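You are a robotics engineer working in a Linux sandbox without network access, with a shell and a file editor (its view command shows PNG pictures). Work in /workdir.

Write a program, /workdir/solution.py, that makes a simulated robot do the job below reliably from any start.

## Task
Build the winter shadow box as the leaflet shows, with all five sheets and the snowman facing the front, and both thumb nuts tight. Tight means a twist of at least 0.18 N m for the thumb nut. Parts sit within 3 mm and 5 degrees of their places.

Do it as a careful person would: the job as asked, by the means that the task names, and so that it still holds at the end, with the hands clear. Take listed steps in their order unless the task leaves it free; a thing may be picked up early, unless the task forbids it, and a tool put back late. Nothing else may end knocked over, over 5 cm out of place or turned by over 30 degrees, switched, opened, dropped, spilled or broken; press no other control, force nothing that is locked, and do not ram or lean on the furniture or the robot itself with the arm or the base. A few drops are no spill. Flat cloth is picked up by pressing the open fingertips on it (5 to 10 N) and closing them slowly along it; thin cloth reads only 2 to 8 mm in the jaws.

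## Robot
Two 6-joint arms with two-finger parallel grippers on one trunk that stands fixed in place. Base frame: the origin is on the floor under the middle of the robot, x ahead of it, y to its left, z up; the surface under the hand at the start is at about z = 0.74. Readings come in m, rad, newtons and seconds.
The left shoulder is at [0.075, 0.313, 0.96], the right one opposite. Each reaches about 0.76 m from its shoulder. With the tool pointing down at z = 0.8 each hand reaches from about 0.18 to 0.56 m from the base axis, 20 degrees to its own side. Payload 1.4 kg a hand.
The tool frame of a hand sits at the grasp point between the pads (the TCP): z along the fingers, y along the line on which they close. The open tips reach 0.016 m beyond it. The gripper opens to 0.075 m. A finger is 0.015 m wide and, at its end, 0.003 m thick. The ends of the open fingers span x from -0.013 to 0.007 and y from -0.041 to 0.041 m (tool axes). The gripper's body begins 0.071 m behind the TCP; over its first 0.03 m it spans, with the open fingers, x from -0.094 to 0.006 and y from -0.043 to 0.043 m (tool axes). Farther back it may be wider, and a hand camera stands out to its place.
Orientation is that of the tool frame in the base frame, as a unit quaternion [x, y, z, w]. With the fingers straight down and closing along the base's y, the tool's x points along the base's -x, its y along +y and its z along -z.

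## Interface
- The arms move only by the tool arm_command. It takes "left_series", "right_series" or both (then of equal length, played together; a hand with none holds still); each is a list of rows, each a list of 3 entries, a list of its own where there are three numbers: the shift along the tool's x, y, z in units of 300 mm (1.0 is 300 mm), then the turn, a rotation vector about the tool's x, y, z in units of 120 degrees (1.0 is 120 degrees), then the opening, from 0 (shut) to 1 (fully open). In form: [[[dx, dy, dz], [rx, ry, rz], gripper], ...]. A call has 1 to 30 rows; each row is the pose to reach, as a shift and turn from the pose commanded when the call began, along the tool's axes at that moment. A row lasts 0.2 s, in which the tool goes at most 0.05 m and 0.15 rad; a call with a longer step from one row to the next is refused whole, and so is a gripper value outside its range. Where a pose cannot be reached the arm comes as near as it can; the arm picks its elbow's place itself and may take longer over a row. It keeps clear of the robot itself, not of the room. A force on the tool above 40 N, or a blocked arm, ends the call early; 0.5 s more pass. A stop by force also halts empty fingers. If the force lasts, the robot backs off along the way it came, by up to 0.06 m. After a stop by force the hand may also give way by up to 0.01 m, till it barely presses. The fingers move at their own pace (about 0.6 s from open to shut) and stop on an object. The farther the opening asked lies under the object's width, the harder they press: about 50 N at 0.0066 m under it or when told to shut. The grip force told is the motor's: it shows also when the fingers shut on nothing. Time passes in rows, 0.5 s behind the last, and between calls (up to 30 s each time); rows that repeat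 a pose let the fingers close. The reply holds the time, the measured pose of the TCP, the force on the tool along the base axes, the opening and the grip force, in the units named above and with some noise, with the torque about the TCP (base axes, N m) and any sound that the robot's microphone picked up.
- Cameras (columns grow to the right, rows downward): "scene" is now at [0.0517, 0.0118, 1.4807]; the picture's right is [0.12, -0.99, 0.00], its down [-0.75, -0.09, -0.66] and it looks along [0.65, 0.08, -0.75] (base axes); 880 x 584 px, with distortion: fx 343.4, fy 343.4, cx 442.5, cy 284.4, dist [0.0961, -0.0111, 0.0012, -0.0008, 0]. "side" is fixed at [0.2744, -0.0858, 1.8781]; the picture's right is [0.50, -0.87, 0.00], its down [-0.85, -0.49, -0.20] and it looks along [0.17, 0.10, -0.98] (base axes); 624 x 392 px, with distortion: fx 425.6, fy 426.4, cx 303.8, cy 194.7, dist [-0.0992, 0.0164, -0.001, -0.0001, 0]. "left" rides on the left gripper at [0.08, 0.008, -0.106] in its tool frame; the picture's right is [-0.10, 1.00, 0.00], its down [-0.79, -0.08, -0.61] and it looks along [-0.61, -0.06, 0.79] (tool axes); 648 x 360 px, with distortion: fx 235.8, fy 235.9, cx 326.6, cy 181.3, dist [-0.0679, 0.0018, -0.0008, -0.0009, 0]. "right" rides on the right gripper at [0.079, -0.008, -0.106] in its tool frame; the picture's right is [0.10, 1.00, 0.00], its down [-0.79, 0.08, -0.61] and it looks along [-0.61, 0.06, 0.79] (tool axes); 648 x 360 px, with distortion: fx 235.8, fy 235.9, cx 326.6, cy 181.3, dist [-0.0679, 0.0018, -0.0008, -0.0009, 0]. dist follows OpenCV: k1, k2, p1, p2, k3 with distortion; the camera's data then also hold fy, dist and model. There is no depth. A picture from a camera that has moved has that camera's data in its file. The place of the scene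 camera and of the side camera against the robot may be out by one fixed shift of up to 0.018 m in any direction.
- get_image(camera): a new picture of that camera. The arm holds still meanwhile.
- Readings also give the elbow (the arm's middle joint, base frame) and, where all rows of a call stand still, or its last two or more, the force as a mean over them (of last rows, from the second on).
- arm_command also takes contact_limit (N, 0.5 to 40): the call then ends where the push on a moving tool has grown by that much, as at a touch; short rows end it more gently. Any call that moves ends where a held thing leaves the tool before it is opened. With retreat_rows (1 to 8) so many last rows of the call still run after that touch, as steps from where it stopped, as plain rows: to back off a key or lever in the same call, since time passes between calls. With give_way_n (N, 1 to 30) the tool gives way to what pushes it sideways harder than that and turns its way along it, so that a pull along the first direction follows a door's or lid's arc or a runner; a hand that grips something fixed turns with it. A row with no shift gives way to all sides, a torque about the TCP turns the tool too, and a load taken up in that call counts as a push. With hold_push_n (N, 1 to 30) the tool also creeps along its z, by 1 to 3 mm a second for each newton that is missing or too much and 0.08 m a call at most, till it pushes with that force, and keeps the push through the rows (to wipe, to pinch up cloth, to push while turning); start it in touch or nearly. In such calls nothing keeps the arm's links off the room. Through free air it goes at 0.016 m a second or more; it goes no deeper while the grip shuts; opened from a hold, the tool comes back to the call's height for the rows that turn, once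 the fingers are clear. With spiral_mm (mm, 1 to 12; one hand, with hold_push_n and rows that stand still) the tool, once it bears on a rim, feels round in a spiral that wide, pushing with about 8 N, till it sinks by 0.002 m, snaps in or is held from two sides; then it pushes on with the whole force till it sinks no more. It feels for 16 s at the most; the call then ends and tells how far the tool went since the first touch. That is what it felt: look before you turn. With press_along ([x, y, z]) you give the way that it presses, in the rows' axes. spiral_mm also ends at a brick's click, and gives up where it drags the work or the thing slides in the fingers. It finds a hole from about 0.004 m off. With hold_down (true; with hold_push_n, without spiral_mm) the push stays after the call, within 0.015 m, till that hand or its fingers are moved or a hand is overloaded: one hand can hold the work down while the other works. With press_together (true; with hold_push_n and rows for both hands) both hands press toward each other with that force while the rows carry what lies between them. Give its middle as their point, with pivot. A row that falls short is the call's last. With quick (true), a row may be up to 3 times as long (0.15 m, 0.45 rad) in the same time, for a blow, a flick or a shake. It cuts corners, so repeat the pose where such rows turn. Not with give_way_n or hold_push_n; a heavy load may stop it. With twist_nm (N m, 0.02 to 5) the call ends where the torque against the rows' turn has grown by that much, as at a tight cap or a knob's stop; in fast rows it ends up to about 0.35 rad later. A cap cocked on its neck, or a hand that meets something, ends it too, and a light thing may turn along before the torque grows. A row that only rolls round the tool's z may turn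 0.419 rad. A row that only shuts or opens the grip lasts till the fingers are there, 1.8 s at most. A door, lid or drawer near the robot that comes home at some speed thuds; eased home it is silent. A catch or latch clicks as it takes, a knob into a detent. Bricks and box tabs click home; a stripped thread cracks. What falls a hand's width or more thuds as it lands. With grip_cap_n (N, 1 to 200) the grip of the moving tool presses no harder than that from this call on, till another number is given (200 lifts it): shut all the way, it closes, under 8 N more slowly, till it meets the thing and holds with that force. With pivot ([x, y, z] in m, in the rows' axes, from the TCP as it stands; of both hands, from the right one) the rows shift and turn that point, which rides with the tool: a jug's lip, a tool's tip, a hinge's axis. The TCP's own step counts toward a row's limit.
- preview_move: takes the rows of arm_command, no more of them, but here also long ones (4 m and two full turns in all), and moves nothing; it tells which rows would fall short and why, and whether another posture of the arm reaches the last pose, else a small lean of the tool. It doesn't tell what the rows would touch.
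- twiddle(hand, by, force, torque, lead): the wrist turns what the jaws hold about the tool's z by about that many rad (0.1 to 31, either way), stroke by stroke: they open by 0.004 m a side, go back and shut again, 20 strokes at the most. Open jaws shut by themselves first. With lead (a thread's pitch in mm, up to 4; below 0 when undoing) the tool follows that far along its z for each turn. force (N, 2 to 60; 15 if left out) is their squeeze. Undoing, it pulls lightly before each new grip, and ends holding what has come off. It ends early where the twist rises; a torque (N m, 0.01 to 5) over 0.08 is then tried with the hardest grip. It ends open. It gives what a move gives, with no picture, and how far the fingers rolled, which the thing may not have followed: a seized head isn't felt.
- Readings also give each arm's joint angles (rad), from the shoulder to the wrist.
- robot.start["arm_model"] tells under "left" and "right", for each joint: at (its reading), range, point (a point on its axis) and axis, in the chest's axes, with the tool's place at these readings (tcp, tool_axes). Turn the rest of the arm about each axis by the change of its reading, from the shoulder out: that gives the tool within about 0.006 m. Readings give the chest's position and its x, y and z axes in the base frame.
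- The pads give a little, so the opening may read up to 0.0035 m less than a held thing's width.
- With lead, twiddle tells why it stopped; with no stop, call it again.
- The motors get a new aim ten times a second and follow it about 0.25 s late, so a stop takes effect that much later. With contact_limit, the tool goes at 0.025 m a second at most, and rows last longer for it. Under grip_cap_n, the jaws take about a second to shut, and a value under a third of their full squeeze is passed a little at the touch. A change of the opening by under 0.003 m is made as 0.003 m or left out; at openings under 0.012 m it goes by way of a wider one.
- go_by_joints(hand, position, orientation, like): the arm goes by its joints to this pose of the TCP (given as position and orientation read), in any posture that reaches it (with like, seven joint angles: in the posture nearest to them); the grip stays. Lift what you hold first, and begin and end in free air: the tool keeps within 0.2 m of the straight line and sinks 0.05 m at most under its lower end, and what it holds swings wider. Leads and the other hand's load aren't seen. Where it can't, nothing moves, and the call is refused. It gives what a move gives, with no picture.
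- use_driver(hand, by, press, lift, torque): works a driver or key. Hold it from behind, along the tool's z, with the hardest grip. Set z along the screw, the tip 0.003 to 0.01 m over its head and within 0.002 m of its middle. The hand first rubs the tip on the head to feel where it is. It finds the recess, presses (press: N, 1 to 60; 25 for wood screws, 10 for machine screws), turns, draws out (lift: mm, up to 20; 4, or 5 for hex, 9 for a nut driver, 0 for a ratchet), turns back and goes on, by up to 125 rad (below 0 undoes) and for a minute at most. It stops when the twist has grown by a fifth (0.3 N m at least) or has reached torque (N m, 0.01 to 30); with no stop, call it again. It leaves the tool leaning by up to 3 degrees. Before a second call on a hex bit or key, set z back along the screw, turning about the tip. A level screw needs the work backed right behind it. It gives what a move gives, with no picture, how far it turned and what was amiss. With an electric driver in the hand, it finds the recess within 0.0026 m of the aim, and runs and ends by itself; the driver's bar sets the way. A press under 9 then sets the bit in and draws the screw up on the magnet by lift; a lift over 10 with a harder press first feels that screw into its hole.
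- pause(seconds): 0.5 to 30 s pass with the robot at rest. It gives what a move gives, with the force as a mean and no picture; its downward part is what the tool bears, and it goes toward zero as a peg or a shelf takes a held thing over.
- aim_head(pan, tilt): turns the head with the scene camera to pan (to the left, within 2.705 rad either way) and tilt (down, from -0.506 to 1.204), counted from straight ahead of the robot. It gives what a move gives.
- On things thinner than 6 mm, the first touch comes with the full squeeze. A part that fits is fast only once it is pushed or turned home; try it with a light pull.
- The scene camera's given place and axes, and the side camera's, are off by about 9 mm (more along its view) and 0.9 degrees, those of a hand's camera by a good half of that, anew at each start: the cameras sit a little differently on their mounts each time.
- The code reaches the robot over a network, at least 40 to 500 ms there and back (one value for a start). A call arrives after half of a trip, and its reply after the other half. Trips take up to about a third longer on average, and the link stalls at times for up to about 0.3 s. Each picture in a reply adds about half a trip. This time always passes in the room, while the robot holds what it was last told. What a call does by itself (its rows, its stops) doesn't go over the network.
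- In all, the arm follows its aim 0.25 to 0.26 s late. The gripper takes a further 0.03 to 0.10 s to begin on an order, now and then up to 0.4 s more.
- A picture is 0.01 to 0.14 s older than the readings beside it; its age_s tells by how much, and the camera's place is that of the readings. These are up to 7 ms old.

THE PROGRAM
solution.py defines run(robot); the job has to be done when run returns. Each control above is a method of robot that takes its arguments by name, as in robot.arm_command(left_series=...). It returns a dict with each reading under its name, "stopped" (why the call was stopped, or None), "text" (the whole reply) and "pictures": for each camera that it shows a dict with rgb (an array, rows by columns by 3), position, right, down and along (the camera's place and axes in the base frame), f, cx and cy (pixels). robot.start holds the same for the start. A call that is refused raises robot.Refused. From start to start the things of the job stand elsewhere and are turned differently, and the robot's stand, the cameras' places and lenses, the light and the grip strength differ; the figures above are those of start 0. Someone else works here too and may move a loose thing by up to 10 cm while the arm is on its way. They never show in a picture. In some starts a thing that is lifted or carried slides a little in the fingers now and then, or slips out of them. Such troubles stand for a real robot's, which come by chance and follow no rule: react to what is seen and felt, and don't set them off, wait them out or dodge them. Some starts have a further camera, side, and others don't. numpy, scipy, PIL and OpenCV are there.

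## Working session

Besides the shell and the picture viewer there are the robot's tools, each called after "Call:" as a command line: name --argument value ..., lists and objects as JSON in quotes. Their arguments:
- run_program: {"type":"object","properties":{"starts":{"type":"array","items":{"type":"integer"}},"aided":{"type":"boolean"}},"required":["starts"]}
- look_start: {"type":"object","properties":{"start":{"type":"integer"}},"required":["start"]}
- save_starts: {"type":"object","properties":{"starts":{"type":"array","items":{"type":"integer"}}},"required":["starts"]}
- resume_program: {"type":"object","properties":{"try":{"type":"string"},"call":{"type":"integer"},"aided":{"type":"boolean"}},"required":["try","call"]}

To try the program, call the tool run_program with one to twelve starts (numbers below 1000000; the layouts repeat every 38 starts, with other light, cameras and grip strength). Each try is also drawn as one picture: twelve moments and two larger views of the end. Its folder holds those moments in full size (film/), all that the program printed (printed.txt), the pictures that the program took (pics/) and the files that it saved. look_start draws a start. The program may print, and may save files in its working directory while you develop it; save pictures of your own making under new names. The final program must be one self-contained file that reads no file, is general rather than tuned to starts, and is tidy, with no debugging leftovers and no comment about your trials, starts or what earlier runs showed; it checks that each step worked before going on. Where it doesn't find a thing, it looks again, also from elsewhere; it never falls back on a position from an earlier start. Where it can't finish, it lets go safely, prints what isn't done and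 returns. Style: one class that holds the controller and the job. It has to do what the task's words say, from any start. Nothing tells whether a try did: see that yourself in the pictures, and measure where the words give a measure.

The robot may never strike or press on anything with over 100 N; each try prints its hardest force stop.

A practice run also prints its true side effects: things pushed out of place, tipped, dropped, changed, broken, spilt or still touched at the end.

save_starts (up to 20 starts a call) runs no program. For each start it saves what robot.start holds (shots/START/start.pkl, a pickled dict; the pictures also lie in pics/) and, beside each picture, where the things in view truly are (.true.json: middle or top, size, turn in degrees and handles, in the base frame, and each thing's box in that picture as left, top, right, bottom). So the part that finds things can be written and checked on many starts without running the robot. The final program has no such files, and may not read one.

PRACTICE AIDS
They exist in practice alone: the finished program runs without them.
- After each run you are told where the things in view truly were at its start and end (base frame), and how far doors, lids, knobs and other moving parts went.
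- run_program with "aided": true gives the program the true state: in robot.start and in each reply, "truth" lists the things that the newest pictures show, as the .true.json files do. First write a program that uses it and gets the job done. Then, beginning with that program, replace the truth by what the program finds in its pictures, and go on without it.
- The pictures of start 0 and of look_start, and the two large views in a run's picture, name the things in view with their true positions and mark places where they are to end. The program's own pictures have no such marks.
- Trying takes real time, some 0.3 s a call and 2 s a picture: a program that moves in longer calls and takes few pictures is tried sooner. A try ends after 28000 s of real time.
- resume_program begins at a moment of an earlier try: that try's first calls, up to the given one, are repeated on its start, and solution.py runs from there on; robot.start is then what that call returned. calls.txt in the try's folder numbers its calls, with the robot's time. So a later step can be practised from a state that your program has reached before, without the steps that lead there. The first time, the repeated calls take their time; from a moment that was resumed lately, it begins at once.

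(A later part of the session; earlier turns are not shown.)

View /workdir/v/a.png

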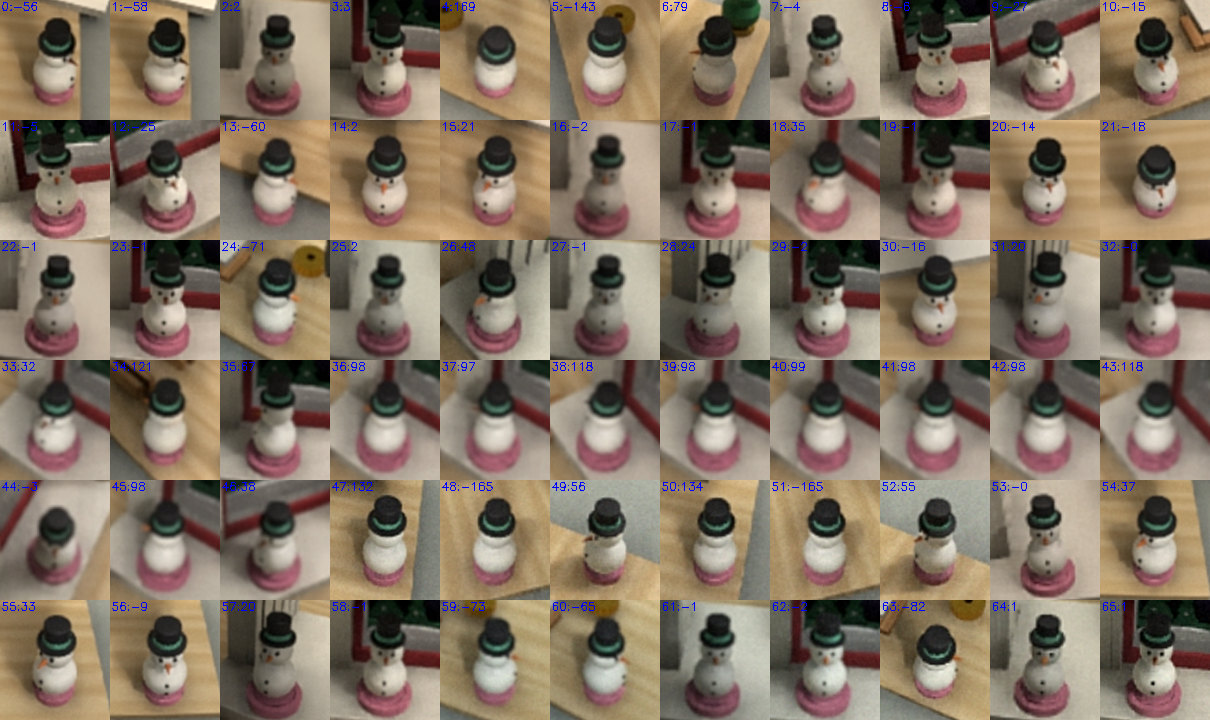

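```bash
cd /workdir; cat > t60.py <<'E'
from lib import *
D=pickle.load(open('faces.pkl','rb'))
zs=np.arange(8,46,.5); an=np.arange(-60,61,2.)
def rad(z): return np.maximum(np.sqrt(np.maximum(13**2-(z-19)**2,0)),np.sqrt(np.maximum(9.5**2-(z-38.2)**2,0)))
for extra in (0,.7):
  acc=np.zeros((len(zs),len(an))); n=0
  for run,k,v,T,arch in D:
    eye=apply(inv(T),v.pose[:3,3])
    if abs(math.atan2(eye[1],eye[0]))>5*DEG or eye[2]/np.hypot(*eye[:2])>1.3: continue
    g=-np.log(cv2.GaussianBlur(v.rgb.astype(np.float32),(0,0),.7)+10)[...,1]
    disc=cv2.getStructuringElement(cv2.MORPH_ELLIPSE,(int(.006*v.focus[0]/np.linalg.norm(eye))|1,)*2); th=cv2.morphologyEx(g,cv2.MORPH_TOPHAT,disc)
    Z,A=np.meshgrid(zs,an*DEG,indexing='ij'); P=np.stack([(rad(Z)+extra)*np.cos(A),(rad(Z)+extra)*np.sin(A),Z],-1)*MM
    acc+=cv2.remap(th,project(v,apply(T,P)).astype(np.float32),None,cv2.INTER_CUBIC); n+=1
  acc/=n; pk=(acc==cv2.dilate(acc,np.ones((7,7))))&(acc>.08)
  print(extra,n,[(zs[i],an[j],round(acc[i,j],2),round(float(rad(zs[i])),1)) for i,j in zip(*np.nonzero(pk))])
E
python3 t60.py 2>&1 | sed 's/np.float64//g'
```

```text
0 19 [((15.5), (0.0), (0.24), 12.5), ((23.0), (0.0), (0.37), 12.4), ((29.5), (-60.0), (0.09), 7.7), ((37.5), (-2.0), (0.37), 9.5), ((41.0), (-24.0), (0.41), 9.1), ((41.0), (22.0), (0.31), 9.1), ((45.0), (-56.0), (0.81), 6.6), ((45.0), (50.0), (0.8), 6.6), ((45.5), (6.0), (0.78), 6.1)]
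0.7 19 [((16.5), (-60.0), (0.11), 12.8), ((16.5), (0.0), (0.24), 12.8), ((23.5), (0.0), (0.37), 12.2), ((29.5), (-60.0), (0.09), 7.7), ((38.0), (-2.0), (0.37), 9.5), ((41.5), (-22.0), (0.41), 8.9), ((41.5), (20.0), (0.31), 8.9), ((45.0), (-60.0), (0.78), 6.6), ((45.0), (60.0), (0.77), 6.6), ((45.5), (-40.0), (0.79), 6.1), ((45.5), (6.0), (0.8), 6.1), ((45.5), (26.0), (0.82), 6.1)]
```

```bash
cd /workdir; cat > t61.py <<'E'
from lib import *
D=pickle.load(open('faces.pkl','rb'))
SPOTS=np.array([(12.6,0,15.7),(12.5,0,23.2),(8.6,3.4,41.2),(8.6,-3.4,41.2)])*MM
turns=np.arange(360)*DEG
def feats(v,T):
    eye=apply(inv(T),v.pose[:3,3])
    red,green,blue=np.log(cv2.GaussianBlur(v.rgb.astype(np.float32),(0,0),.7)+10).transpose(2,0,1)
    disc=cv2.getStructuringElement(cv2.MORPH_ELLIPSE,(int(.006*v.focus[0]/np.linalg.norm(eye))|1,)*2); R={}
    for nm,dots,image in (('rg',NOSE,red-green),('rb',NOSE,red-blue),('or',NOSE,np.minimum(red-green,1.5*(green-blue))),('sp',SPOTS,-green)):
        points=np.vstack([dots@rz(t).T for t in turns])
        shown=~SNOWMAN.hidden(points*[1.05,1.05,1],eye)&in_sight(v,apply(T,points))
        px=project(v,apply(T,points)).astype(np.float32)
        val=cv2.remap(cv2.morphologyEx(image,cv2.MORPH_TOPHAT,disc),px[None],None,cv2.INTER_CUBIC)
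        R[nm]=(val[0]*shown).reshape(360,-1)
    return R,math.atan2(eye[1],eye[0])
F=[feats(v,T) for _,_,v,T,_ in D]
def ev(name,f,thr,show=False):
    bad=[];miss=[];err=[];low=[]
    for i,(R,th) in enumerate(F):
        m=f(R); best=m.argmax(); ar=np.arange(best-20,best+21); mm=m[ar%360]
        t=wrap(np.average(ar,weights=np.maximum(mm-.6*mm.max(),0)+1e-9)*DEG)/DEG
        if m.max()<thr: miss.append((i,round(th/DEG),round(t),round(float(m.max()),2)))
        elif abs(t)>6: bad.append((i,round(th/DEG),round(t),round(float(m.max()),2)))
        else: low.append(round(float(m.max()),2)); err+= [t] if abs(th)<.1 else []
    print(name,'front err %.1f+-%.1f'%(np.mean(err),np.std(err)),'\n bad',bad,'\n miss',miss,'\n low',sorted(low)[:8])
c=lambda x,a:np.clip(x,0,a)
ev('old',lambda R:R['rg'].mean(1),.08)
for n in ('rg','rb','or'):
    ev(n+' sum',lambda R:R[n].mean(1)+.3*R['sp'][:,:2].sum(1)+.15*R['sp'][:,2:].sum(1),.15)
    ev(n+' geo',lambda R:np.sqrt(c(R[n].mean(1),9)*(.03+R['sp'][:,:2].mean(1).clip(0)+.3*R['sp'][:,2:].mean(1).clip(0))),.12)
E
python3 t61.py 2>&1 | sed 's/np.float64//g'
```

```text
old front err -0.8+-0.8 
 bad [(11, -5, -72, 0.26), (12, -25, -150, 0.11), (17, -1, 77, 0.11), (32, 0, 77, 0.13), (35, 67, 151, 0.13)] 
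 miss [(4, 169, 87, 0.01), (5, -143, -41, 0.02), (27, -1, -2, 0.05), (33, 32, -1, 0.06), (34, 121, 3, 0.06), (37, 97, -151, 0.07), (38, 118, 48, 0.0), (42, 98, -1, 0.07), (43, 118, 4, 0.02), (44, -3, -2, 0.08), (45, 98, -3, 0.07), (46, 38, 0, 0.07), (47, 132, 54, 0.02), (48, -165, 174, 0.01), (50, 134, 69, 0.02), (51, -165, -95, 0.02)] 
 low [0.08, 0.1, 0.1, 0.12, 0.12, 0.12, 0.12, 0.12]
rg sum front err -0.8+-1.0 
 bad [(1, -58, 59, 0.34), (4, 169, -64, 0.19), (35, 67, 152, 0.2), (50, 134, -106, 0.18)] 
 miss [(5, -143, -71, 0.12), (33, 32, -2, 0.11), (34, 121, 3, 0.14), (37, 97, 0, 0.12), (38, 118, 1, 0.07), (41, 98, -4, 0.15), (43, 118, 2, 0.09), (45, 98, -4, 0.11), (46, 38, 1, 0.11), (47, 132, -153, 0.15), (48, -165, 121, 0.14), (51, -165, -93, 0.15)] 
 low [0.15, 0.16, 0.16, 0.19, 0.2, 0.2, 0.22, 0.24]
rg geo front err -0.7+-1.0 
 bad [(1, -58, 59, 0.19)] 
 miss [(4, 169, 75, 0.04), (5, -143, -69, 0.04), (18, 35, -1, 0.11), (32, 0, -1, 0.12), (33, 32, -1, 0.07), (34, 121, 3, 0.08), (35, 67, 152, 0.11), (37, 97, 1, 0.08), (38, 118, 43, 0.02), (40, 99, -1, 0.11), (41, 98, -3, 0.1), (42, 98, -2, 0.1), (43, 118, 4, 0.04), (44, -3, -2, 0.11), (45, 98, -3, 0.07), (46, 38, 1, 0.08), (47, 132, 61, 0.06), (48, -165, -90, 0.03), (50, 134, 69, 0.06), (51, -165, -95, 0.06)] 
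 low [0.12, 0.13, 0.13, 0.15, 0.16, 0.17, 0.18, 0.18]
rb sum front err -0.9+-1.0 
 bad [(1, -58, 59, 0.46), (4, 169, -64, 0.19), (47, 132, -154, 0.17), (50, 134, -107, 0.18), (51, -165, -92, 0.17)] 
 miss [(5, -143, -70, 0.14), (33, 32, -2, 0.12), (34, 121, 5, 0.13), (37, 97, -1, 0.14), (38, 118, 1, 0.07), (43, 118, 2, 0.09), (48, -165, 121, 0.14)] 
 low [0.16, 0.17, 0.18, 0.18, 0.19, 0.23, 0.25, 0.26]
rb geo front err -0.9+-1.0 
 bad [(1, -58, 59, 0.29)] 
 miss [(4, 169, 74, 0.05), (5, -143, -69, 0.07), (33, 32, -2, 0.08), (34, 121, 6, 0.08), (37, 97, 0, 0.09), (38, 118, -1, 0.02), (41, 98, -3, 0.11), (42, 98, -2, 0.11), (43, 118, 4, 0.05), (45, 98, -3, 0.09), (46, 38, 0, 0.11), (47, 132, -154, 0.08), (48, -165, 121, 0.03), (50, 134, 62, 0.08), (51, -165, -92, 0.08)] 
 low [0.13, 0.14, 0.14, 0.15, 0.16, 0.16, 0.16, 0.17]
or sum front err -0.8+-1.0 
 bad [(1, -58, 59, 0.34), (4, 169, -64, 0.19), (50, 134, -106, 0.18)] 
 miss [(5, -143, -71, 0.12), (33, 32, -2, 0.11), (34, 121, 3, 0.14), (37, 97, 0, 0.12), (38, 118, 1, 0.07), (41, 98, -4, 0.15), (43, 118, 2, 0.09), (45, 98, -4, 0.11), (46, 38, 1, 0.11), (47, 132, -153, 0.15), (48, -165, 121, 0.14), (51, -165, -93, 0.15)] 
 low [0.15, 0.16, 0.16, 0.19, 0.2, 0.2, 0.22, 0.24]
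or geo front err -0.7+-1.0 
 bad [(1, -58, 59, 0.19)] 
 miss [(4, 169, 75, 0.04), (5, -143, -69, 0.04), (18, 35, -1, 0.11), (32, 0, -1, 0.12), (33, 32, -1, 0.07), (34, 121, 3, 0.08), (37, 97, 1, 0.08), (38, 118, -121, 0.05), (40, 99, -1, 0.11), (41, 98, -3, 0.1), (42, 98, -2, 0.1), (43, 118, -126, 0.05), (44, -3, -2, 0.11), (45, 98, -3, 0.07), (46, 38, 1, 0.08), (47, 132, 61, 0.06), (48, -165, -90, 0.03), (50, 134, 69, 0.06), (51, -165, -95, 0.06)] 
 low [0.12, 0.13, 0.13, 0.15, 0.16, 0.17, 0.18, 0.18]
```

```bash
cd /workdir; cat > /tmp/p1.py <<'E'
import sys; sys.path.insert(0,'/workdir')
from ed import sub
sub('src/a_head.py','Q_LOW = np.array([-2.58, -1.53, 0.30,','Q_LOW = np.array([-2.58, -1.53, 0.42,')
sub('src/b_model.py','BUTTON = np.array([(12.6, 0, 23)]) * MM','BUTTONS_AND_EYES = np.array([(12.6, 0, 15.7), (12.5, 0, 23.2), (8.6, 3.4, 41.2), (8.6, -3.4, 41.2)]) * MM')
sub('src/h_plan.py','''            if self.room_at(hand, [T], self.opening(hand), solids) > 0.02:''','''            if self.solve(hand, T)[2] > 0.65 and self.room_at(hand, [T], self.opening(hand), solids) > 0.02:''')
s=open('src/g_find.py').read()
a=s.index('    def read_face'); b=s.index('    def close_view')
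s=s[:a]+'''    def read_face(self, view, span=100 * DEG):
        """Turns the snowman's noted pose to where it faces, if its face shows within span of the camera's bearing."""
        T = self.where("snowman")
        eye = apply(inv(T), view.pose[:3, 3])
        turns = math.atan2(eye[1], eye[0]) + np.arange(-span, span, DEG)
        red, green, blue = np.log(cv2.GaussianBlur(view.rgb.astype(np.float32), (0, 0), 0.7) + 10).transpose(2, 0, 1)
        disc = cv2.getStructuringElement(cv2.MORPH_ELLIPSE, (int(0.006 * view.focus[0] / np.linalg.norm(eye)) | 1,) * 2)
        merit = 1.0
        for dots, image, shares, least in ((NOSE, red - blue, [0.25] * 4, 0.0),
                                           (BUTTONS_AND_EYES, -green, [0.5, 0.5, 0.15, 0.15], 0.03)):
            points = np.vstack([dots @ rz(turn).T for turn in turns])
            shown = ~SNOWMAN.hidden(points * [1.05, 1.05, 1], eye) & in_sight(view, apply(T, points))
            pixels = project(view, apply(T, points)).astype(np.float32)
            values = cv2.remap(cv2.morphologyEx(image, cv2.MORPH_TOPHAT, disc), pixels[None], None, cv2.INTER_CUBIC)
            merit = merit * np.sqrt(least + (values[0].clip(0) * shown).reshape(len(turns), -1) @ shares)
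        print("DBG face", merit.max().round(2), round(turns[merit.argmax()] / DEG))
        if merit.max() < 0.11:
            return False
        peak = np.maximum(merit - 0.6 * merit.max(), 0) * (np.abs(turns - turns[merit.argmax()]) < 20 * DEG)
        self.put("snowman", T @ pose(R=rz(np.average(turns, weights=peak))))
        self.face_known = True
        print("DBG face turn", self.dbg_error("snowman"))
        return True

'''+s[b:]
open('src/g_find.py','w').write(s)
E
python3 /tmp/p1.py; cat ed.py; grep -n "read_face" src/*; cat > t62.py <<'E'
from lib import *
import io,contextlib
D=pickle.load(open('faces.pkl','rb'))
b,_=from_pic('037_start9',3); b.dbg_error=lambda *a:''
for span in (100,45):
  res=[]
  for i,(run,k,v,T,arch) in enumerate(D):
    eye=apply(inv(T),v.pose[:3,3]); th=round(math.atan2(eye[1],eye[0])/DEG)
    b.put('snowman',T@pose(R=rz(1.0)))
    with contextlib.redirect_stdout(io.StringIO()): ok=b.read_face(v,span*DEG)
    e=wrap(heading(b.where('snowman'))-heading(T))/DEG
    res.append((i,th,round(e,1) if ok else None))
  print(span,'bad',[r for r in res if r[2] is not None and abs(r[2])>3.5],'miss',[r[:2] for r in res if r[2] is None and abs(r[1])<span], np.mean([r[2] for r in res if r[2] is not None and abs(r[1])<6]))
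E
python3 t62.py | sed 's/np.float64//g'
```

```text
def sub(f,a,b):
    f='/workdir/src/'+f if '/' not in f else f
    s=open(f).read(); assert s.count(a)==1,(f,s.count(a),a); open(f,'w').write(s.replace(a,b))
src/g_find.py:209:    def read_face(self, view, span=100 * DEG):
src/g_find.py:250:            self.read_face(view)
100 bad [(35, 67, -4.9)] miss [(33, 32), (37, 97), (41, 98), (45, 98), (46, 38)] -0.8571428571428571
45 bad [(52, 55, 10.4)] miss [(33, 32), (46, 38)] -0.8571428571428571
```

```bash
cd /workdir; cat > /tmp/p2.py <<'E'
import sys; sys.path.insert(0,'/workdir')
from ed import sub
sub('g_find.py','''        up = 0.0025 if views[0].camera in SIDE else 0.001
        if part is ROOF:''','''        up, starts = 0.0025 if views[0].camera in SIDE else 0.001, [T]
        if part is ROOF:''')
sub('g_find.py','''0.003, 0.03, 0.01], [(6, 4, 3, 2, 2), (3, 2, 2)]
''','''0.003, 0.03, 0.01], [(6, 4, 3, 2, 2), (3, 2, 2)]
            starts = [T @ pose((x, 0, 0), ry(lean)) for x in (0, -0.003, 0.003) for lean in (0, -0.04, 0.04, -0.08, 0.08)]
''')
sub('g_find.py','''        return max((fit_pose(views, part.outline, T, doubt, solids, part.own, reaches) for reaches in searches),
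                   key=lambda fit: fit.match)''','''        return max((fit_pose(views, part.outline, start, doubt, solids, part.own, reaches)
                    for start in starts for reaches in searches), key=lambda fit: fit.match)''')
sub('g_find.py','fit.match < 0.6 or fit.count < 25','fit.match < 0.6 or fit.count < (15 if part is SHEET else 25)')
E
python3 /tmp/p2.py; cat > t63.py <<'E'
from lib import *
import re,io,contextlib
for run in [r[5:] for r in sorted(glob.glob('runs/037_start*'))]:
    txt=open(f'runs/{run}/printed.txt').read()
    for m in re.finditer(r' p(\d+)\] DBG refit (night sky|village|fir wood|snowdrift|front arch) ([\d.]+) (\d+).*TRUE (.*)',txt):
        if float(m.group(3))<0.86 or '10' in run:
            b,v=from_pic(run,int(m.group(1))); np.set_printoptions(precision=1); t=time.time(); print(run,m.group(1),m.group(3),m.group(5)[:18],end=' -> '); b.refit(m.group(2),v)
print(time.time()-t)
E
python3 t63.py | cut -c1-170
```

```text
037_start10 45 0.99 [ 2.8  3.  -0. ] y -> DBG refit night sky 0.99 68 [ 0.2 -2.4  0. ] TRUE [ 2.8  3.  -0. ] yaw -180 vs -0.1 tilt 0 vs 0
037_start10 46 0.9 [ 2.6  2.1 -0.7] y -> DBG refit night sky 0.9 68 [0.  0.9 0.7] TRUE [ 2.6  2.1 -0.7] yaw -180 vs 0.0 tilt 0 vs 0
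037_start10 50 1.0 [-0.3 -0.   0.2] y -> DBG refit night sky 1.0 35 [ 0.3  0.  -0.2] TRUE [-0.3 -0.   0.2] yaw -180 vs -0.0 tilt 0 vs 0
037_start10 51 0.91 [ 0.3 -0.2  0.3] y -> DBG refit night sky 0.93 28 [-3.5 -0.  -0.3] TRUE [ 1.8 -0.2  0.3] yaw -180 vs -0.1 tilt 0 vs 2
037_start10 55 0.96 [ 2.6 -0.7 -0.3] y -> DBG refit village 0.96 68 [ 0.2 -0.2  0.3] TRUE [ 2.6 -0.7 -0.3] yaw -180 vs 0.0 tilt 0 vs 0
037_start10 56 0.93 [ 1.8  0.3 -0.6] y -> DBG refit village 0.93 68 [ 0.7 -0.6  0.6] TRUE [ 1.8  0.3 -0.6] yaw -180 vs 0.0 tilt 0 vs 0
037_start10 60 0.95 [ 2.3 -0.3 -0.3] y -> DBG refit fir wood 0.95 59 [0.5 0.6 0.3] TRUE [ 2.3 -0.3 -0.3] yaw -180 vs -0.1 tilt 0 vs 0
037_start10 61 0.87 [ 2.1  0.3 -0.6] y -> DBG refit fir wood 0.87 68 [ 0.2 -0.2  0.6] TRUE [ 2.1  0.3 -0.6] yaw -180 vs -0.1 tilt 0 vs 0
037_start10 65 0.97 [-0.3 -0.3  0.1] y -> DBG refit fir wood 1.0 31 [-4.6 -0.1 -0. ] TRUE [ 2.2 -0.3  0.1] yaw -180 vs 0.0 tilt 0 vs 3
037_start10 66 0.96 [ 0.1 -0.5  0.1] y -> DBG refit fir wood 0.96 28 [-0.5 -0.  -0.1] TRUE [ 0.1 -0.5  0.1] yaw -180 vs 0.1 tilt 0 vs 0
037_start10 70 0.99 [ 2.1 -1.6 -1.3] y -> DBG refit snowdrift 0.99 68 [0.7 0.5 1.3] TRUE [ 2.1 -1.6 -1.3] yaw -180 vs -0.1 tilt 0 vs 0
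037_start10 71 0.97 [ 1.4 -0.6 -0.8] y -> DBG refit snowdrift 0.97 68 [0.7 0.5 0.8] TRUE [ 1.4 -0.6 -0.8] yaw -180 vs 0.1 tilt 0 vs 0
037_start10 75 0.94 [ 2.5 -0.6 -0.5] y -> DBG refit front arch 0.94 68 [0.3 0.3 0.5] TRUE [ 2.5 -0.6 -0.5] yaw -180 vs -0.1 tilt 0 vs 0
037_start10 76 0.79 [ 1.6  0.5 -0.8] y -> DBG refit front arch 0.82 67 [ 3.6 -2.1  0.1] TRUE [ 0.2  2.1 -0.1] yaw -180 vs -0.1 tilt 0 vs 1
037_start12 60 0.78 [ 0.7 -0.3 -1. ] y -> DBG refit fir wood 0.78 68 [-0.3  0.8  1. ] TRUE [ 0.7 -0.3 -1. ] yaw -180 vs -0.2 tilt 0 vs 1
037_start17 47 0.85 [ 0.6 -1.8 -2.7] y -> DBG refit village 0.99 69 [ 2.2 -3.1  0.8] TRUE [ 0.   2.1 -0.8] yaw -180 vs -0.0 tilt 0 vs 0
037_start17 52 0.85 [ 2.  -1.  -0.2] y -> DBG refit fir wood 0.85 66 [-0.2  0.   0.2] TRUE [ 2.  -1.  -0.2] yaw -180 vs 0.0 tilt 0 vs 0
037_start17 53 0.74 [ 2.3 -1.8  0.5] y -> DBG refit fir wood 0.79 68 [ 3.2 -0.3 -0.1] TRUE [ 0.4 -0.9  0.1] yaw -180 vs -0.1 tilt 0 vs 2
037_start2 46 0.85 [ 1.7  1.3 -1.2] y -> DBG refit night sky 0.85 68 [-0.2  1.2  1.2] TRUE [ 1.7  1.3 -1.2] yaw -180 vs 0.0 tilt 0 vs 1
037_start2 56 0.85 [ 0.5  1.7 -0.5] y -> DBG refit village 0.85 68 [0.3 0.4 0.5] TRUE [ 0.5  1.7 -0.5] yaw -180 vs -0.2 tilt 0 vs 1
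037_start2 60 0.62 [ 3.2  0.1 -0.6] y -> DBG refit fir wood 0.93 68 [2.7 0.9 0.4] TRUE [-0.5  0.1 -0.4] yaw -180 vs -0.1 tilt 0 vs 0
037_start2 61 0.65 [ 3.5  0.4 -0.7] y -> DBG refit fir wood 0.74 66 [-3.3 -0.6  0.4] TRUE [ 3.   1.3 -0.3] yaw -180 vs -0.2 tilt 0 vs 4
037_start2 70 0.84 [0.5 0.4 0.1] yaw  -> DBG refit front arch 0.87 55 [-2.6 -0.4 -0.1] TRUE [2.3 0.5 0.2] yaw -180 vs -0.2 tilt 0 vs 3
037_start23 43 0.62 [ 1.6  3.1 -2.8] y -> DBG refit night sky 0.8 66 [3.2 1.6 1.4] TRUE [-0.4 -0.6 -1.4] yaw -180 vs 0.0 tilt 0 vs 2
037_start23 44 0.85 [ 2.  -1.5 -0.7] y -> DBG refit night sky 0.85 65 [-0.1  0.7  0.7] TRUE [ 2.  -1.5 -0.7] yaw -180 vs 0.4 tilt 0 vs 0
037_start30 54 0.84 [-0.4  2.5  0.8] y -> DBG refit night sky 0.84 68 [-0.2 -0.9 -0.8] TRUE [-0.4  2.5  0.8] yaw -180 vs 0.1 tilt 0 vs 0
037_start30 64 0.78 [-0.8  1.7  0.4] y -> DBG refit fir wood 0.78 68 [ 0.5 -0.8 -0.4] TRUE [-0.8  1.7  0.4] yaw -180 vs -0.1 tilt 0 vs 0
037_start30 73 0.49 [-2.5 -0.3 -0.2] y -> DBG refit front arch 1.0 68 [-0.3 -0.4  0.6] TRUE [ 1.3  0.4 -0.5] yaw -180 vs 0.0 tilt 5 vs 5
037_start34 59 0.82 [-1.3  2.2 -1. ] y -> DBG refit night sky 0.84 67 [-3.   0.6  1.1] TRUE [ 0.2  2.1 -1.1] yaw -180 vs -0.0 tilt 0 vs 2
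037_start34 68 0.69 [ 1.  -1.2 -1.7] y -> DBG refit fir wood 0.9 68 [2.8 0.6 2.1] TRUE [-2.6 -1.6 -2.1] yaw -180 vs 0.1 tilt 0 vs 0
037_start34 69 0.69 [ 1.1 -0.7 -1. ] y -> DBG refit fir wood 0.85 66 [3.2 0.1 0.6] TRUE [-2.4  0.8 -0.6] yaw -180 vs -0.1 tilt 0 vs 0
037_start34 79 0.85 [-1.4 -1.5 -1.1] y -> DBG refit front arch 0.85 68 [0.2 0.9 1.1] TRUE [-1.4 -1.5 -1.1] yaw -180 vs -0.1 tilt 0 vs 1
037_start37 44 0.82 [ 1.5  1.1 -0.3] y -> DBG refit night sky 0.85 66 [-3.6  0.5  0.4] TRUE [ 3.4  0.9 -0.3] yaw -180 vs 0.0 tilt 0 vs 2
0.2269885540008545
```

```bash
cd /workdir; cat > /tmp/p3.py <<'E'
import sys; sys.path.insert(0,'/workdir')
from ed import sub
sub('g_find.py','''        up, starts = 0.0025 if views[0].camera in SIDE else 0.001, [T]
''','''        up, starts = 0.0025 if views[0].camera in SIDE else 0.001, [T]
''')
sub('g_find.py','''            starts = [T @ pose((x, 0, 0), ry(lean)) for x in (0, -0.003, 0.003) for lean in (0, -0.04, 0.04, -0.08, 0.08)]
''','''            starts += [T @ pose((x, 0, 0), ry(lean)) for x in (0, -0.003, 0.003) for lean in (0, -0.08, 0.08)][1:]
''')
sub('g_find.py','''        return max((fit_pose(views, part.outline, start, doubt, solids, part.own, reaches)
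                    for start in starts for reaches in searches), key=lambda fit: fit.match)''','''        fits = [(fit_pose(views, part.outline, start, doubt, solids, part.own, reaches), 0.15 * (start is not T))
                for start in starts for reaches in searches]
        return max(fits, key=lambda pair: pair[0].match - pair[1])[0]''')
sub('g_find.py','''        maps, names = colour_maps(view), list(SLOTS)
        places = [self.box @ pose((x, RAILS_Y, BOARD_TOP)) for x in RAILS_X]
        bars = [project(view, apply(T, line((-2, -55, 94), (-2, 55, 94), 20)[:, :3])) for T in places]
        shares = np.array([[lookup(view, maps[SHEET_COLOURS[name]], bar).mean() for bar in bars] for name in names])
''','''        maps, names, places = colour_maps(view), list(SLOTS), [self.box @ T for T in RAILS]
        shares = np.array([[bar_colour(view, maps, name, T) for T in places] for name in names])
''')
sub('g_find.py','''    def find_in(self, view, name):
        """Looks for a loose thing anywhere in a view, and notes its place if it shows clearly."""
        hits = self.spot(view, PARTS[name], self.unclaimed(name), self.solids(name))
''','''    def spot_sheet(self, view, name):
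        """Rates the free rails and slots as places of a sheet, the best first."""
        maps, hits = colour_maps(view), []
        for T in RAILS + [SEATS[other][0] for other in SLOTS]:
            if all(np.linalg.norm((self.things[other].pose - T)[:3, 3]) > 0.012 for other in SLOTS.keys() - {name}):
                fit = self.fit_resting([view], SHEET, self.box @ T, self.solids(name))
                colour = bar_colour(view, maps, name, fit.pose)
                hits.append(SimpleNamespace(pose=fit.pose, merit=fit.match * min(1.0, 3 * colour, fit.count / 15)))
                hits[-1].colour, hits[-1].match, hits[-1].shown = colour, fit.match, fit.count  # DBG
        return sorted(hits, key=lambda hit: -hit.merit)

    def find_in(self, view, name):
        """Looks for a thing anywhere in a view, and notes its place if it shows clearly."""
        hits = (self.spot_sheet(view, name) if name in SLOTS
                else self.spot(view, PARTS[name], self.unclaimed(name), self.solids(name)))
''')
sub('b_model.py','''SHEET_COLOURS =''','''RAILS = [pose((x, RAILS_Y, BOARD_TOP)) for x in RAILS_X]
SHEET_COLOURS =''')
s=open('src/d_colour.py').read()
s=s.replace('''def scatter(''','''def bar_colour(view, maps, name, T):
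    """How much a sheet's colour shows where its top bar would be."""
    bar = apply(T, line((-2, -55, 94), (-2, 55, 94), 20)[:, :3])
    return lookup(view, maps[SHEET_COLOURS[name]], project(view, bar)).mean()


def scatter(''')
open('src/d_colour.py','w').write(s)
E
python3 /tmp/p3.py; python3 t63.py | cut -c1-170 | awk '{ if ($3 != $(NF-21) ) print }' | grep -v "start10" ; cat > t64.py <<'E'
from lib import *
import re,io,contextlib
for run in ['037_start10','037_start30','037_start23']:
    txt=open(f'runs/{run}/printed.txt').read()
    ks=[int(m.group(1)) for m in re.finditer(r' p(\d+)\] DBG sight scene.*\nDBG held',txt)]
    for k in ks[::2]:
        b,v=from_pic(run,k); np.set_printoptions(precision=1)
        with contextlib.redirect_stdout(io.StringIO()): b.sight_box(v)
        for name in SLOTS:
            T=b.where(name); hits=b.spot_sheet(v,name)
            print(k,name,b.things[name].hand,[(round(float(h.merit),2),round(float(h.colour),2),h.shown,round(np.linalg.norm(h.pose[:3,3]-T[:3,3])*1000)) for h in hits[:2]])
E
python3 t64.py
```

```text
037_start12 60 0.78 [ 0.7 -0.3 -1. ] y -> DBG refit fir wood 0.78 68 [-0.3  0.8  1. ] TRUE [ 0.7 -0.3 -1. ] yaw -180 vs -0.2 tilt 0 vs 1
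037_start17 47 0.85 [ 0.6 -1.8 -2.7] y -> DBG refit village 0.85 68 [0.8 0.8 2.7] TRUE [ 0.6 -1.8 -2.7] yaw -180 vs -0.0 tilt 0 vs 1
037_start17 52 0.85 [ 2.  -1.  -0.2] y -> DBG refit fir wood 0.85 66 [-0.2  0.   0.2] TRUE [ 2.  -1.  -0.2] yaw -180 vs 0.0 tilt 0 vs 0
037_start17 53 0.74 [ 2.3 -1.8  0.5] y -> DBG refit fir wood 0.74 68 [-0.5  0.6 -0.5] TRUE [ 2.3 -1.8  0.5] yaw -180 vs -0.1 tilt 0 vs 1
037_start2 46 0.85 [ 1.7  1.3 -1.2] y -> DBG refit night sky 0.85 68 [-0.2  1.2  1.2] TRUE [ 1.7  1.3 -1.2] yaw -180 vs 0.0 tilt 0 vs 1
037_start2 56 0.85 [ 0.5  1.7 -0.5] y -> DBG refit village 0.85 68 [0.3 0.4 0.5] TRUE [ 0.5  1.7 -0.5] yaw -180 vs -0.2 tilt 0 vs 1
037_start2 60 0.62 [ 3.2  0.1 -0.6] y -> DBG refit fir wood 0.93 68 [2.7 0.9 0.4] TRUE [-0.5  0.1 -0.4] yaw -180 vs -0.1 tilt 0 vs 0
037_start2 61 0.65 [ 3.5  0.4 -0.7] y -> DBG refit fir wood 0.65 68 [-0.3  0.3  0.7] TRUE [ 3.5  0.4 -0.7] yaw -180 vs -0.1 tilt 0 vs 0
037_start2 70 0.84 [0.5 0.4 0.1] yaw  -> DBG refit front arch 0.84 56 [ 0.9 -0.4 -0.1] TRUE [0.5 0.4 0.1] yaw -180 vs -0.2 tilt 0 vs 1
037_start23 43 0.62 [ 1.6  3.1 -2.8] y -> DBG refit night sky 0.62 66 [-0.5 -2.1  2.8] TRUE [ 1.6  3.1 -2.8] yaw -180 vs 0.3 tilt 0 vs 0
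037_start23 44 0.85 [ 2.  -1.5 -0.7] y -> DBG refit night sky 0.85 65 [-0.1  0.7  0.7] TRUE [ 2.  -1.5 -0.7] yaw -180 vs 0.4 tilt 0 vs 0
037_start30 54 0.84 [-0.4  2.5  0.8] y -> DBG refit night sky 0.84 68 [-0.2 -0.9 -0.8] TRUE [-0.4  2.5  0.8] yaw -180 vs 0.1 tilt 0 vs 0
037_start30 64 0.78 [-0.8  1.7  0.4] y -> DBG refit fir wood 0.78 68 [ 0.5 -0.8 -0.4] TRUE [-0.8  1.7  0.4] yaw -180 vs -0.1 tilt 0 vs 0
037_start30 73 0.49 [-2.5 -0.3 -0.2] y -> DBG refit front arch 1.0 68 [-0.3 -0.4  0.6] TRUE [ 1.3  0.4 -0.5] yaw -180 vs 0.0 tilt 5 vs 5
037_start34 59 0.82 [-1.3  2.2 -1. ] y -> DBG refit night sky 0.82 68 [0.1 0.5 1. ] TRUE [-1.3  2.2 -1. ] yaw -180 vs -0.0 tilt 0 vs 1
037_start34 68 0.69 [ 1.  -1.2 -1.7] y -> DBG refit fir wood 0.9 68 [2.8 0.6 2.1] TRUE [-2.6 -1.6 -2.1] yaw -180 vs 0.1 tilt 0 vs 0
037_start34 69 0.69 [ 1.1 -0.7 -1. ] y -> DBG refit fir wood 0.85 66 [3.2 0.1 0.6] TRUE [-2.4  0.8 -0.6] yaw -180 vs -0.1 tilt 0 vs 0
037_start34 79 0.85 [-1.4 -1.5 -1.1] y -> DBG refit front arch 0.85 68 [0.2 0.9 1.1] TRUE [-1.4 -1.5 -1.1] yaw -180 vs -0.1 tilt 0 vs 1
037_start37 44 0.82 [ 1.5  1.1 -0.3] y -> DBG refit night sky 0.82 68 [0.2 0.3 0.3] TRUE [ 1.5  1.1 -0.3] yaw -180 vs -0.0 tilt 0 vs 0
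48 night sky left [(0.0, 0.0, 57, 279), (0.0, 0.0, 42, 115)]
48 village None [(0.0, 0.0, 57, 135), (0.0, 0.0, 47, 3)]
48 fir wood None [(0.75, 0.58, 55, 2), (0.0, 0.0, 57, 45)]
48 snowdrift None [(0.89, 0.98, 28, 239), (0.86, 0.38, 49, 0)]
48 front arch None [(0.6, 0.47, 55, 1), (0.0, 0.0, 57, 45)]
58 night sky None [(0.8, 0.27, 14, 14), (0.41, 0.26, 42, 35)]
58 village left [(0.0, 0.0, 60, 276), (0.0, 0.0, 47, 275)]
58 fir wood None [(0.77, 0.75, 64, 2), (0.0, 0.0, 62, 45)]
58 snowdrift None [(0.96, 0.42, 51, 1), (0.71, 0.95, 28, 248)]
58 front arch None [(0.6, 0.49, 57, 2), (0.0, 0.0, 60, 45)]
68 night sky None [(0.3, 0.13, 28, 39), (0.0, 0.0, 65, 274)]
68 village None [(0.69, 0.33, 42, 36), (0.54, 0.31, 36, 60)]
68 fir wood left [(0.0, 0.0, 65, 285), (0.0, 0.0, 60, 269)]
68 snowdrift None [(0.95, 0.32, 49, 0), (0.17, 0.07, 65, 135)]
68 front arch None [(0.56, 0.45, 55, 1), (0.23, 0.08, 60, 42)]
78 night sky None [(0.0, 0.0, 64, 275), (0.0, 0.0, 56, 256)]
78 village None [(0.6, 0.26, 9, 57), (0.0, 0.0, 64, 265)]
78 fir wood None [(0.22, 0.07, 9, 37), (0.0, 0.0, 64, 257)]
78 snowdrift None [(0.12, 0.05, 64, 250), (0.01, 0.0, 9, 17)]
78 front arch left [(0.0, 0.0, 64, 275), (0.0, 0.0, 56, 270)]
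56 night sky left [(0.0, 0.0, 64, 283), (0.0, 0.0, 42, 116)]
56 village None [(0.82, 0.53, 55, 0), (0.0, 0.0, 64, 134)]
56 fir wood None [(0.0, 0.0, 60, 4), (0.0, 0.0, 67, 46)]
56 snowdrift None [(0.88, 0.7, 57, 1), (0.69, 0.37, 29, 235)]
56 front arch None [(0.04, 0.02, 64, 1), (0.0, 0.0, 64, 44)]
66 night sky None [(0.22, 0.1, 28, 37), (0.0, 0.0, 89, 271)]
66 village None [(0.67, 0.6, 42, 37), (0.08, 0.04, 28, 17)]
66 fir wood left [(0.0, 0.0, 89, 285), (0.0, 0.0, 71, 275)]
66 snowdrift None [(0.77, 0.68, 57, 1), (0.65, 0.33, 55, 45)]
66 front arch None [(0.07, 0.03, 65, 0), (0.0, 0.0, 89, 86)]
46 night sky right [(0.0, 0.0, 91, 285), (0.0, 0.0, 42, 116)]
46 village None [(0.88, 0.95, 86, 1), (0.0, 0.0, 91, 133)]
46 fir wood None [(0.82, 0.79, 90, 1), (0.0, 0.0, 91, 47)]
46 snowdrift None [(0.83, 0.89, 86, 1), (0.64, 0.75, 42, 239)]
46 front arch None [(0.84, 0.91, 91, 1), (0.1, 0.06, 91, 43)]
56 night sky None [(0.21, 0.1, 14, 36), (0.0, 0.0, 90, 274)]
56 village None [(0.03, 0.01, 14, 16), (0.0, 0.0, 90, 265)]
56 fir wood right [(0.0, 0.0, 90, 286), (0.0, 0.0, 91, 272)]
56 snowdrift None [(0.85, 0.74, 86, 1), (0.72, 0.29, 28, 243)]
56 front arch None [(0.78, 0.91, 91, 1), (0.2, 0.1, 91, 42)]
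63 night sky None [(0.0, 0.0, 58, 275), (0.0, 0.0, 44, 253)]
63 village None [(0.62, 0.24, 28, 37), (0.0, 0.0, 58, 265)]
63 fir wood None [(0.0, 0.0, 58, 257), (0.0, 0.0, 44, 242)]
63 snowdrift left [(0.52, 0.27, 82, 121), (0.3, 0.13, 58, 281)]
63 front arch None [(0.0, 0.0, 58, 91), (0.0, 0.0, 44, 41)]awk: cmd. line:1: (FILENAME=- FNR=34) fatal: attempt to access field -20
```

```bash
cd /workdir; cat > /tmp/p4.py <<'E'
import sys; sys.path.insert(0,'/workdir')
from ed import sub
sub('a_head.py','-1.53, 0.42,','-1.53, 0.30,')
sub('a_head.py','''    """How far the joint nearest to the end of its range is from that end."""
    return float(min((q - Q_LOW).min(), (Q_HIGH - q).min()))''','''    """How far the joint nearest to the end of its range is from that end; a stretched elbow counts by the reach left."""
    bend = q[2] - ELBOW_SET
    return float(min((q - Q_LOW).min(), (Q_HIGH - q).min(), 1.5 * (0.96 - math.cos(max(bend, 0.0)) + min(bend, 0.0))))''')
sub('h_plan.py','self.solve(hand, T)[2] > 0.65 and ','')
s=open('src/g_find.py').read()
a=s.index('    def spot_sheet'); b=s.index('        print("DBG find"')
s=s[:a]+'''    def find_sheet(self, name):
        """Looks from close by whether a sheet stands in its slot or in one of the free rails."""
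        last = self.things[name].pose
        for T in sorted(RAILS + SEATS[name], key=lambda T: np.linalg.norm((T - last)[:2, 3])):
            if all(np.linalg.norm((self.things[other].pose - T)[:3, 3]) > 0.012 for other in SLOTS.keys() - {name}):
                self.put(name, self.box @ T)
                for yaw in (-30, -60):
                    view = self.close_view(name, yaw * DEG)
                    if self.refit(name, view) and bar_colour(view, colour_maps(view), name, self.where(name)) > 0.25:
                        return
        raise Trouble(f"the {name} sheet stands neither in the rails nor in its slot")

    def find_in(self, view, name):
        """Looks for a loose thing anywhere in a view, and notes its place if it shows clearly."""
        hits = self.spot(view, PARTS[name], self.unclaimed(name), self.solids(name))
'''+s[b:]
open('src/g_find.py','w').write(s)
sub('g_find.py','''        missing = list(names)

''','''        if names[0] in SLOTS:
            return self.find_sheet(names[0])
        missing = list(names)

''')
sub('i_handle.py','''                    self.find(name)
                    self.examine(name)
''','''                    self.find(name)
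                if moved.args and name not in SLOTS:
                    self.examine(name)
''')
sub('i_handle.py','''        grip[1, 3] -= apply(grip, (0, 0, part.waist))[1] if part is not SHEET else 0
''','''        waist = apply(grip, (0, 0, part.waist))
        if part is SHEET:
            square = rotv(np.cross(grip[:3, 0], [0, np.sign(grip[1, 0]), 0]))
            grip = pose(waist, square) @ pose(-waist) @ grip
        else:
            grip[1, 3] -= waist[1]
''')
sub('i_handle.py','''        self.straight(hand, self.tool_over(name, trial, plan.rise), 0.006)''','''        self.straight(hand, self.within_reach(hand, self.tool_over(name, trial, plan.rise)), 0.006)''')
sub('j_job.py','search=seen < 2 or reach > 0.4)','search=True)')
s=open('src/j_job.py').read()
a=s.index('    def sits('); b=s.index('    def fit_sheet')
s=s[:a]+'''    def sits(self, name):
        """Whether a part's noted pose is that of its seat."""
        T, seat = self.things[name].pose, SEATS[name][0]
        print("DBG sits", name, (T[:3, 3] - seat[:3, 3])*1000, self.dbg_error(name))
        return np.linalg.norm(T[:3, 3] - seat[:3, 3]) < 0.0045 and not lies(T)

    def figure_sits(self, name, tolerance=3 * DEG):
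        """Whether a figure stands in its ring, the snowman facing the front; None if it cannot be made out."""
        verdict, turns = None, []
        for yaw in (0, 20, -20):
            view = self.close_view(name, yaw * DEG, 40 * DEG)
            if not self.refit(name, view):
                continue
            if self.sits(name) and name != "snowman":
                return True
            if self.sits(name) and self.read_face(view, 45 * DEG):
                turns.append(wrap(heading(self.things[name].pose) - math.pi))
                if abs(np.mean(turns)) < tolerance:
                    return True
            verdict = False
        self.face_known = self.face_known and (name != "snowman" or bool(turns))
        return verdict

    def fit_figure(self, name):
        self.examine(name)
        if self.sits(name) and self.figure_sits(name):
            return True
        plan = self.bring(name, SEATS[name], 0.03)
        self.insert(name, plan, 0.011, 0.001, 0.003)
        self.lower(name, plan, 0.0, 2.0)
        self.let_go(plan.hand, plan.release)
        return self.figure_sits(name)

'''+s[b:]
open('src/j_job.py','w').write(s)
sub('j_job.py','''    def fit_sheet(self, name):
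''','''    def fit_sheet(self, name):
        if self.sits(name):
            return True
''')
sub('j_job.py','''        seated = self.refit(name, view) and self.sits(name)
        if seated:
            self.put(name, self.box @ SEATS[name][0])
        return seated
''','''        if not self.refit(name, view):
            self.find(name)
        if self.sits(name):
            self.put(name, self.box @ SEATS[name][0])
        return self.sits(name)
''')
sub('j_job.py','''    def fit_roof(self, name):
''','''    def fit_roof(self, name):
        if self.sits(name) and self.roof_sits():
            return True
''')
s=open('src/j_job.py').read()
a=s.index('    def complete('); b=s.index('    def attempt(')
s=s[:a]+'''    def complete(self, name):
        """Puts a part in its place; starts over if it slips from the hand, is seen not to sit right or a step fails."""
        fit = (self.fit_figure if name in FIGURES else self.fit_sheet if name in SLOTS
               else self.fit_nut if name in NUTS else self.fit_roof)
        lost = False
        for _ in range(6):
            try:
                self.empty_hands()
                if lost:
                    self.find(name)
                    lost = False
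                if fit(name):
                    self.done.append(name)
                    return
            except Dropped:
                lost = True
            except Trouble as trouble:
                print(f"Starting over with the {name}: {trouble}")
                traceback.print_exc(file=__import__("sys").stdout)  # DBG
        raise Trouble(f"the {name} cannot be put in its place")

    def empty_hands(self):
        """Returns what the hands hold to where it was taken from, and opens fingers that are shut on anything else."""
        for hand, arm in self.arms.items():
            name, plan = self.held(hand), arm.plan
            if name:
                plan.goal, plan.rise, plan.final = plan.origin, 0.03, False
                self.hover(name, plan, 0.018, exact=name in SLOTS)
                self.lower(name, plan, 0.0, 1.5)
                self.let_go(hand, plan.opening)
            elif arm.jaw == 0:
                self.grip(hand, self.opening(hand) + 0.016)

'''+s[b:]
open('src/j_job.py','w').write(s)
sub('j_job.py','''        for hand in filter(self.held, SIDE):
            self.attempt(self.put_back, hand)
''','''        self.attempt(self.empty_hands)
''')
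sub('j_job.py','''            if name in self.done and not self.figure_sits(name):''','''            if name in self.done and self.figure_sits(name, 4.5 * DEG) is False:''')
sub('j_job.py','except (Trouble, self.robot.Refused) as trouble:','except Exception as trouble:')
sub('e_control.py','''        self.doubt = self.doubt - gain @ slope @ self.doubt
''','''        print("DBG d2", round(float((m:=miss + slope @ (self.state - before)) @ np.linalg.solve(slope @ self.doubt @ slope.T + noise, m))), end=" ")
        self.doubt = self.doubt - gain @ slope @ self.doubt
''')
E
python3 /tmp/p4.py; cat t23.py | head -60
```

```text
from t18 import *
import sys
ShadowBoxBuilder=load_class(open('/workdir/dev.py').read().split('def run(')[0])
from lib import *
def world(i):
    b=ShadowBoxBuilder(SimpleNamespace(start=start(i))); B=box_of(i); b.state[48:]=*B[:2,3],0; b.back=B[0,3]+.154; T=alltruth(i); b.face_known=True
    for n,r in zip(SLOTS,(1,4,0,3,2)): b.put(n,B@pose((RAILS_X[r],RAILS_Y,BOARD_TOP)))
    for n,t in [('snowman',T['wooden snowman figure']),('fir',T['wooden fir figure']),('roof',T['shadow box roof'])]+list(zip(NUTS,T['nuts'].values())):
        R=rz((t['yaw']-90)*DEG)
        if t['tilt']>45:
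            R=rz(pickle.load(open('lying.pkl','rb'))[i,n])@ry(t['tilt']*DEG)
        b.put(n,pose(np.array(t['centre'])-R[:,2]*t['size'][2]/2,R))
    return b
def show(n,p,b): return f" {n[:3]}:{p.hand[0]}{p.cost:.1f}"+('' if p.final else ('L' if lies(p.goal) else 'a'))
def sim(i):
    b=world(i); out=[f'{i}:']
    def fetch(name,mk):
        p=mk()
        if p is None: raise Trouble('no plan '+name)
        out.append(show(name,p,b)); return p
    def aside(name,p):
        g=p.goal if lies(p.goal) else pose((*p.goal[:2,3],BOARD_TOP),rz(heading(p.goal))); b.put(name,b.box@g)
    b.fetch=fetch; b.set_aside=aside; b.examine=lambda n:None; t0=time.time()
    try:
        b.clear_the_way(); out.append(' |'); shift=WORK_X-b.box[0,3]
        for h,T in b.wall_grips().items():
            r=min(b.reserve(h,shifted(T,dx=dx,dz=dz)) for dx,dz in((0,0),(shift,0),(shift-.01,.11)))
            if r<0.03: out.append(f' pull {h} {r:.2f}')
        still={n:b.where(n) for n in FIGURES if b.where(n)[1,3]-b.box[1,3]<-.36}
        b.state[48]=WORK_X
        for n,T in still.items(): b.put(n,T)
        for n in SEATS:
            p=b.bring(n,SEATS[n],.03 if n in FIGURES else .118 if n in SLOTS else .028 if n in NUTS else .04); b.put(n,b.box@p.goal)
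            if n in NUTS: out.append('(%s)'%','.join('%d'%(np.subtract(*b.stroke_range(n,h))/DEG) for h in SIDE))
        for B in (b.box,box_of(i)):
            for h,T in b.edge_pushes(B).items():
                r=min(b.reserve(h,shifted(T,dx=-.01,dz=dz)) for dz in (0,.03,.11)); c=b.clearance(h,b.solve(h,shifted(T,dx=-.01)),0,BODY)
                if r<.05 or c<.01: out.append(f' push {h} {r:.2f} {c:.3f}')
    except Trouble as e: out.append(' !!'+str(e))
    print(''.join(out),f'{time.time()-t0:.0f}s',flush=True)
if __name__=='__main__':
    for i in eval(sys.argv[1]): sim(i)
```

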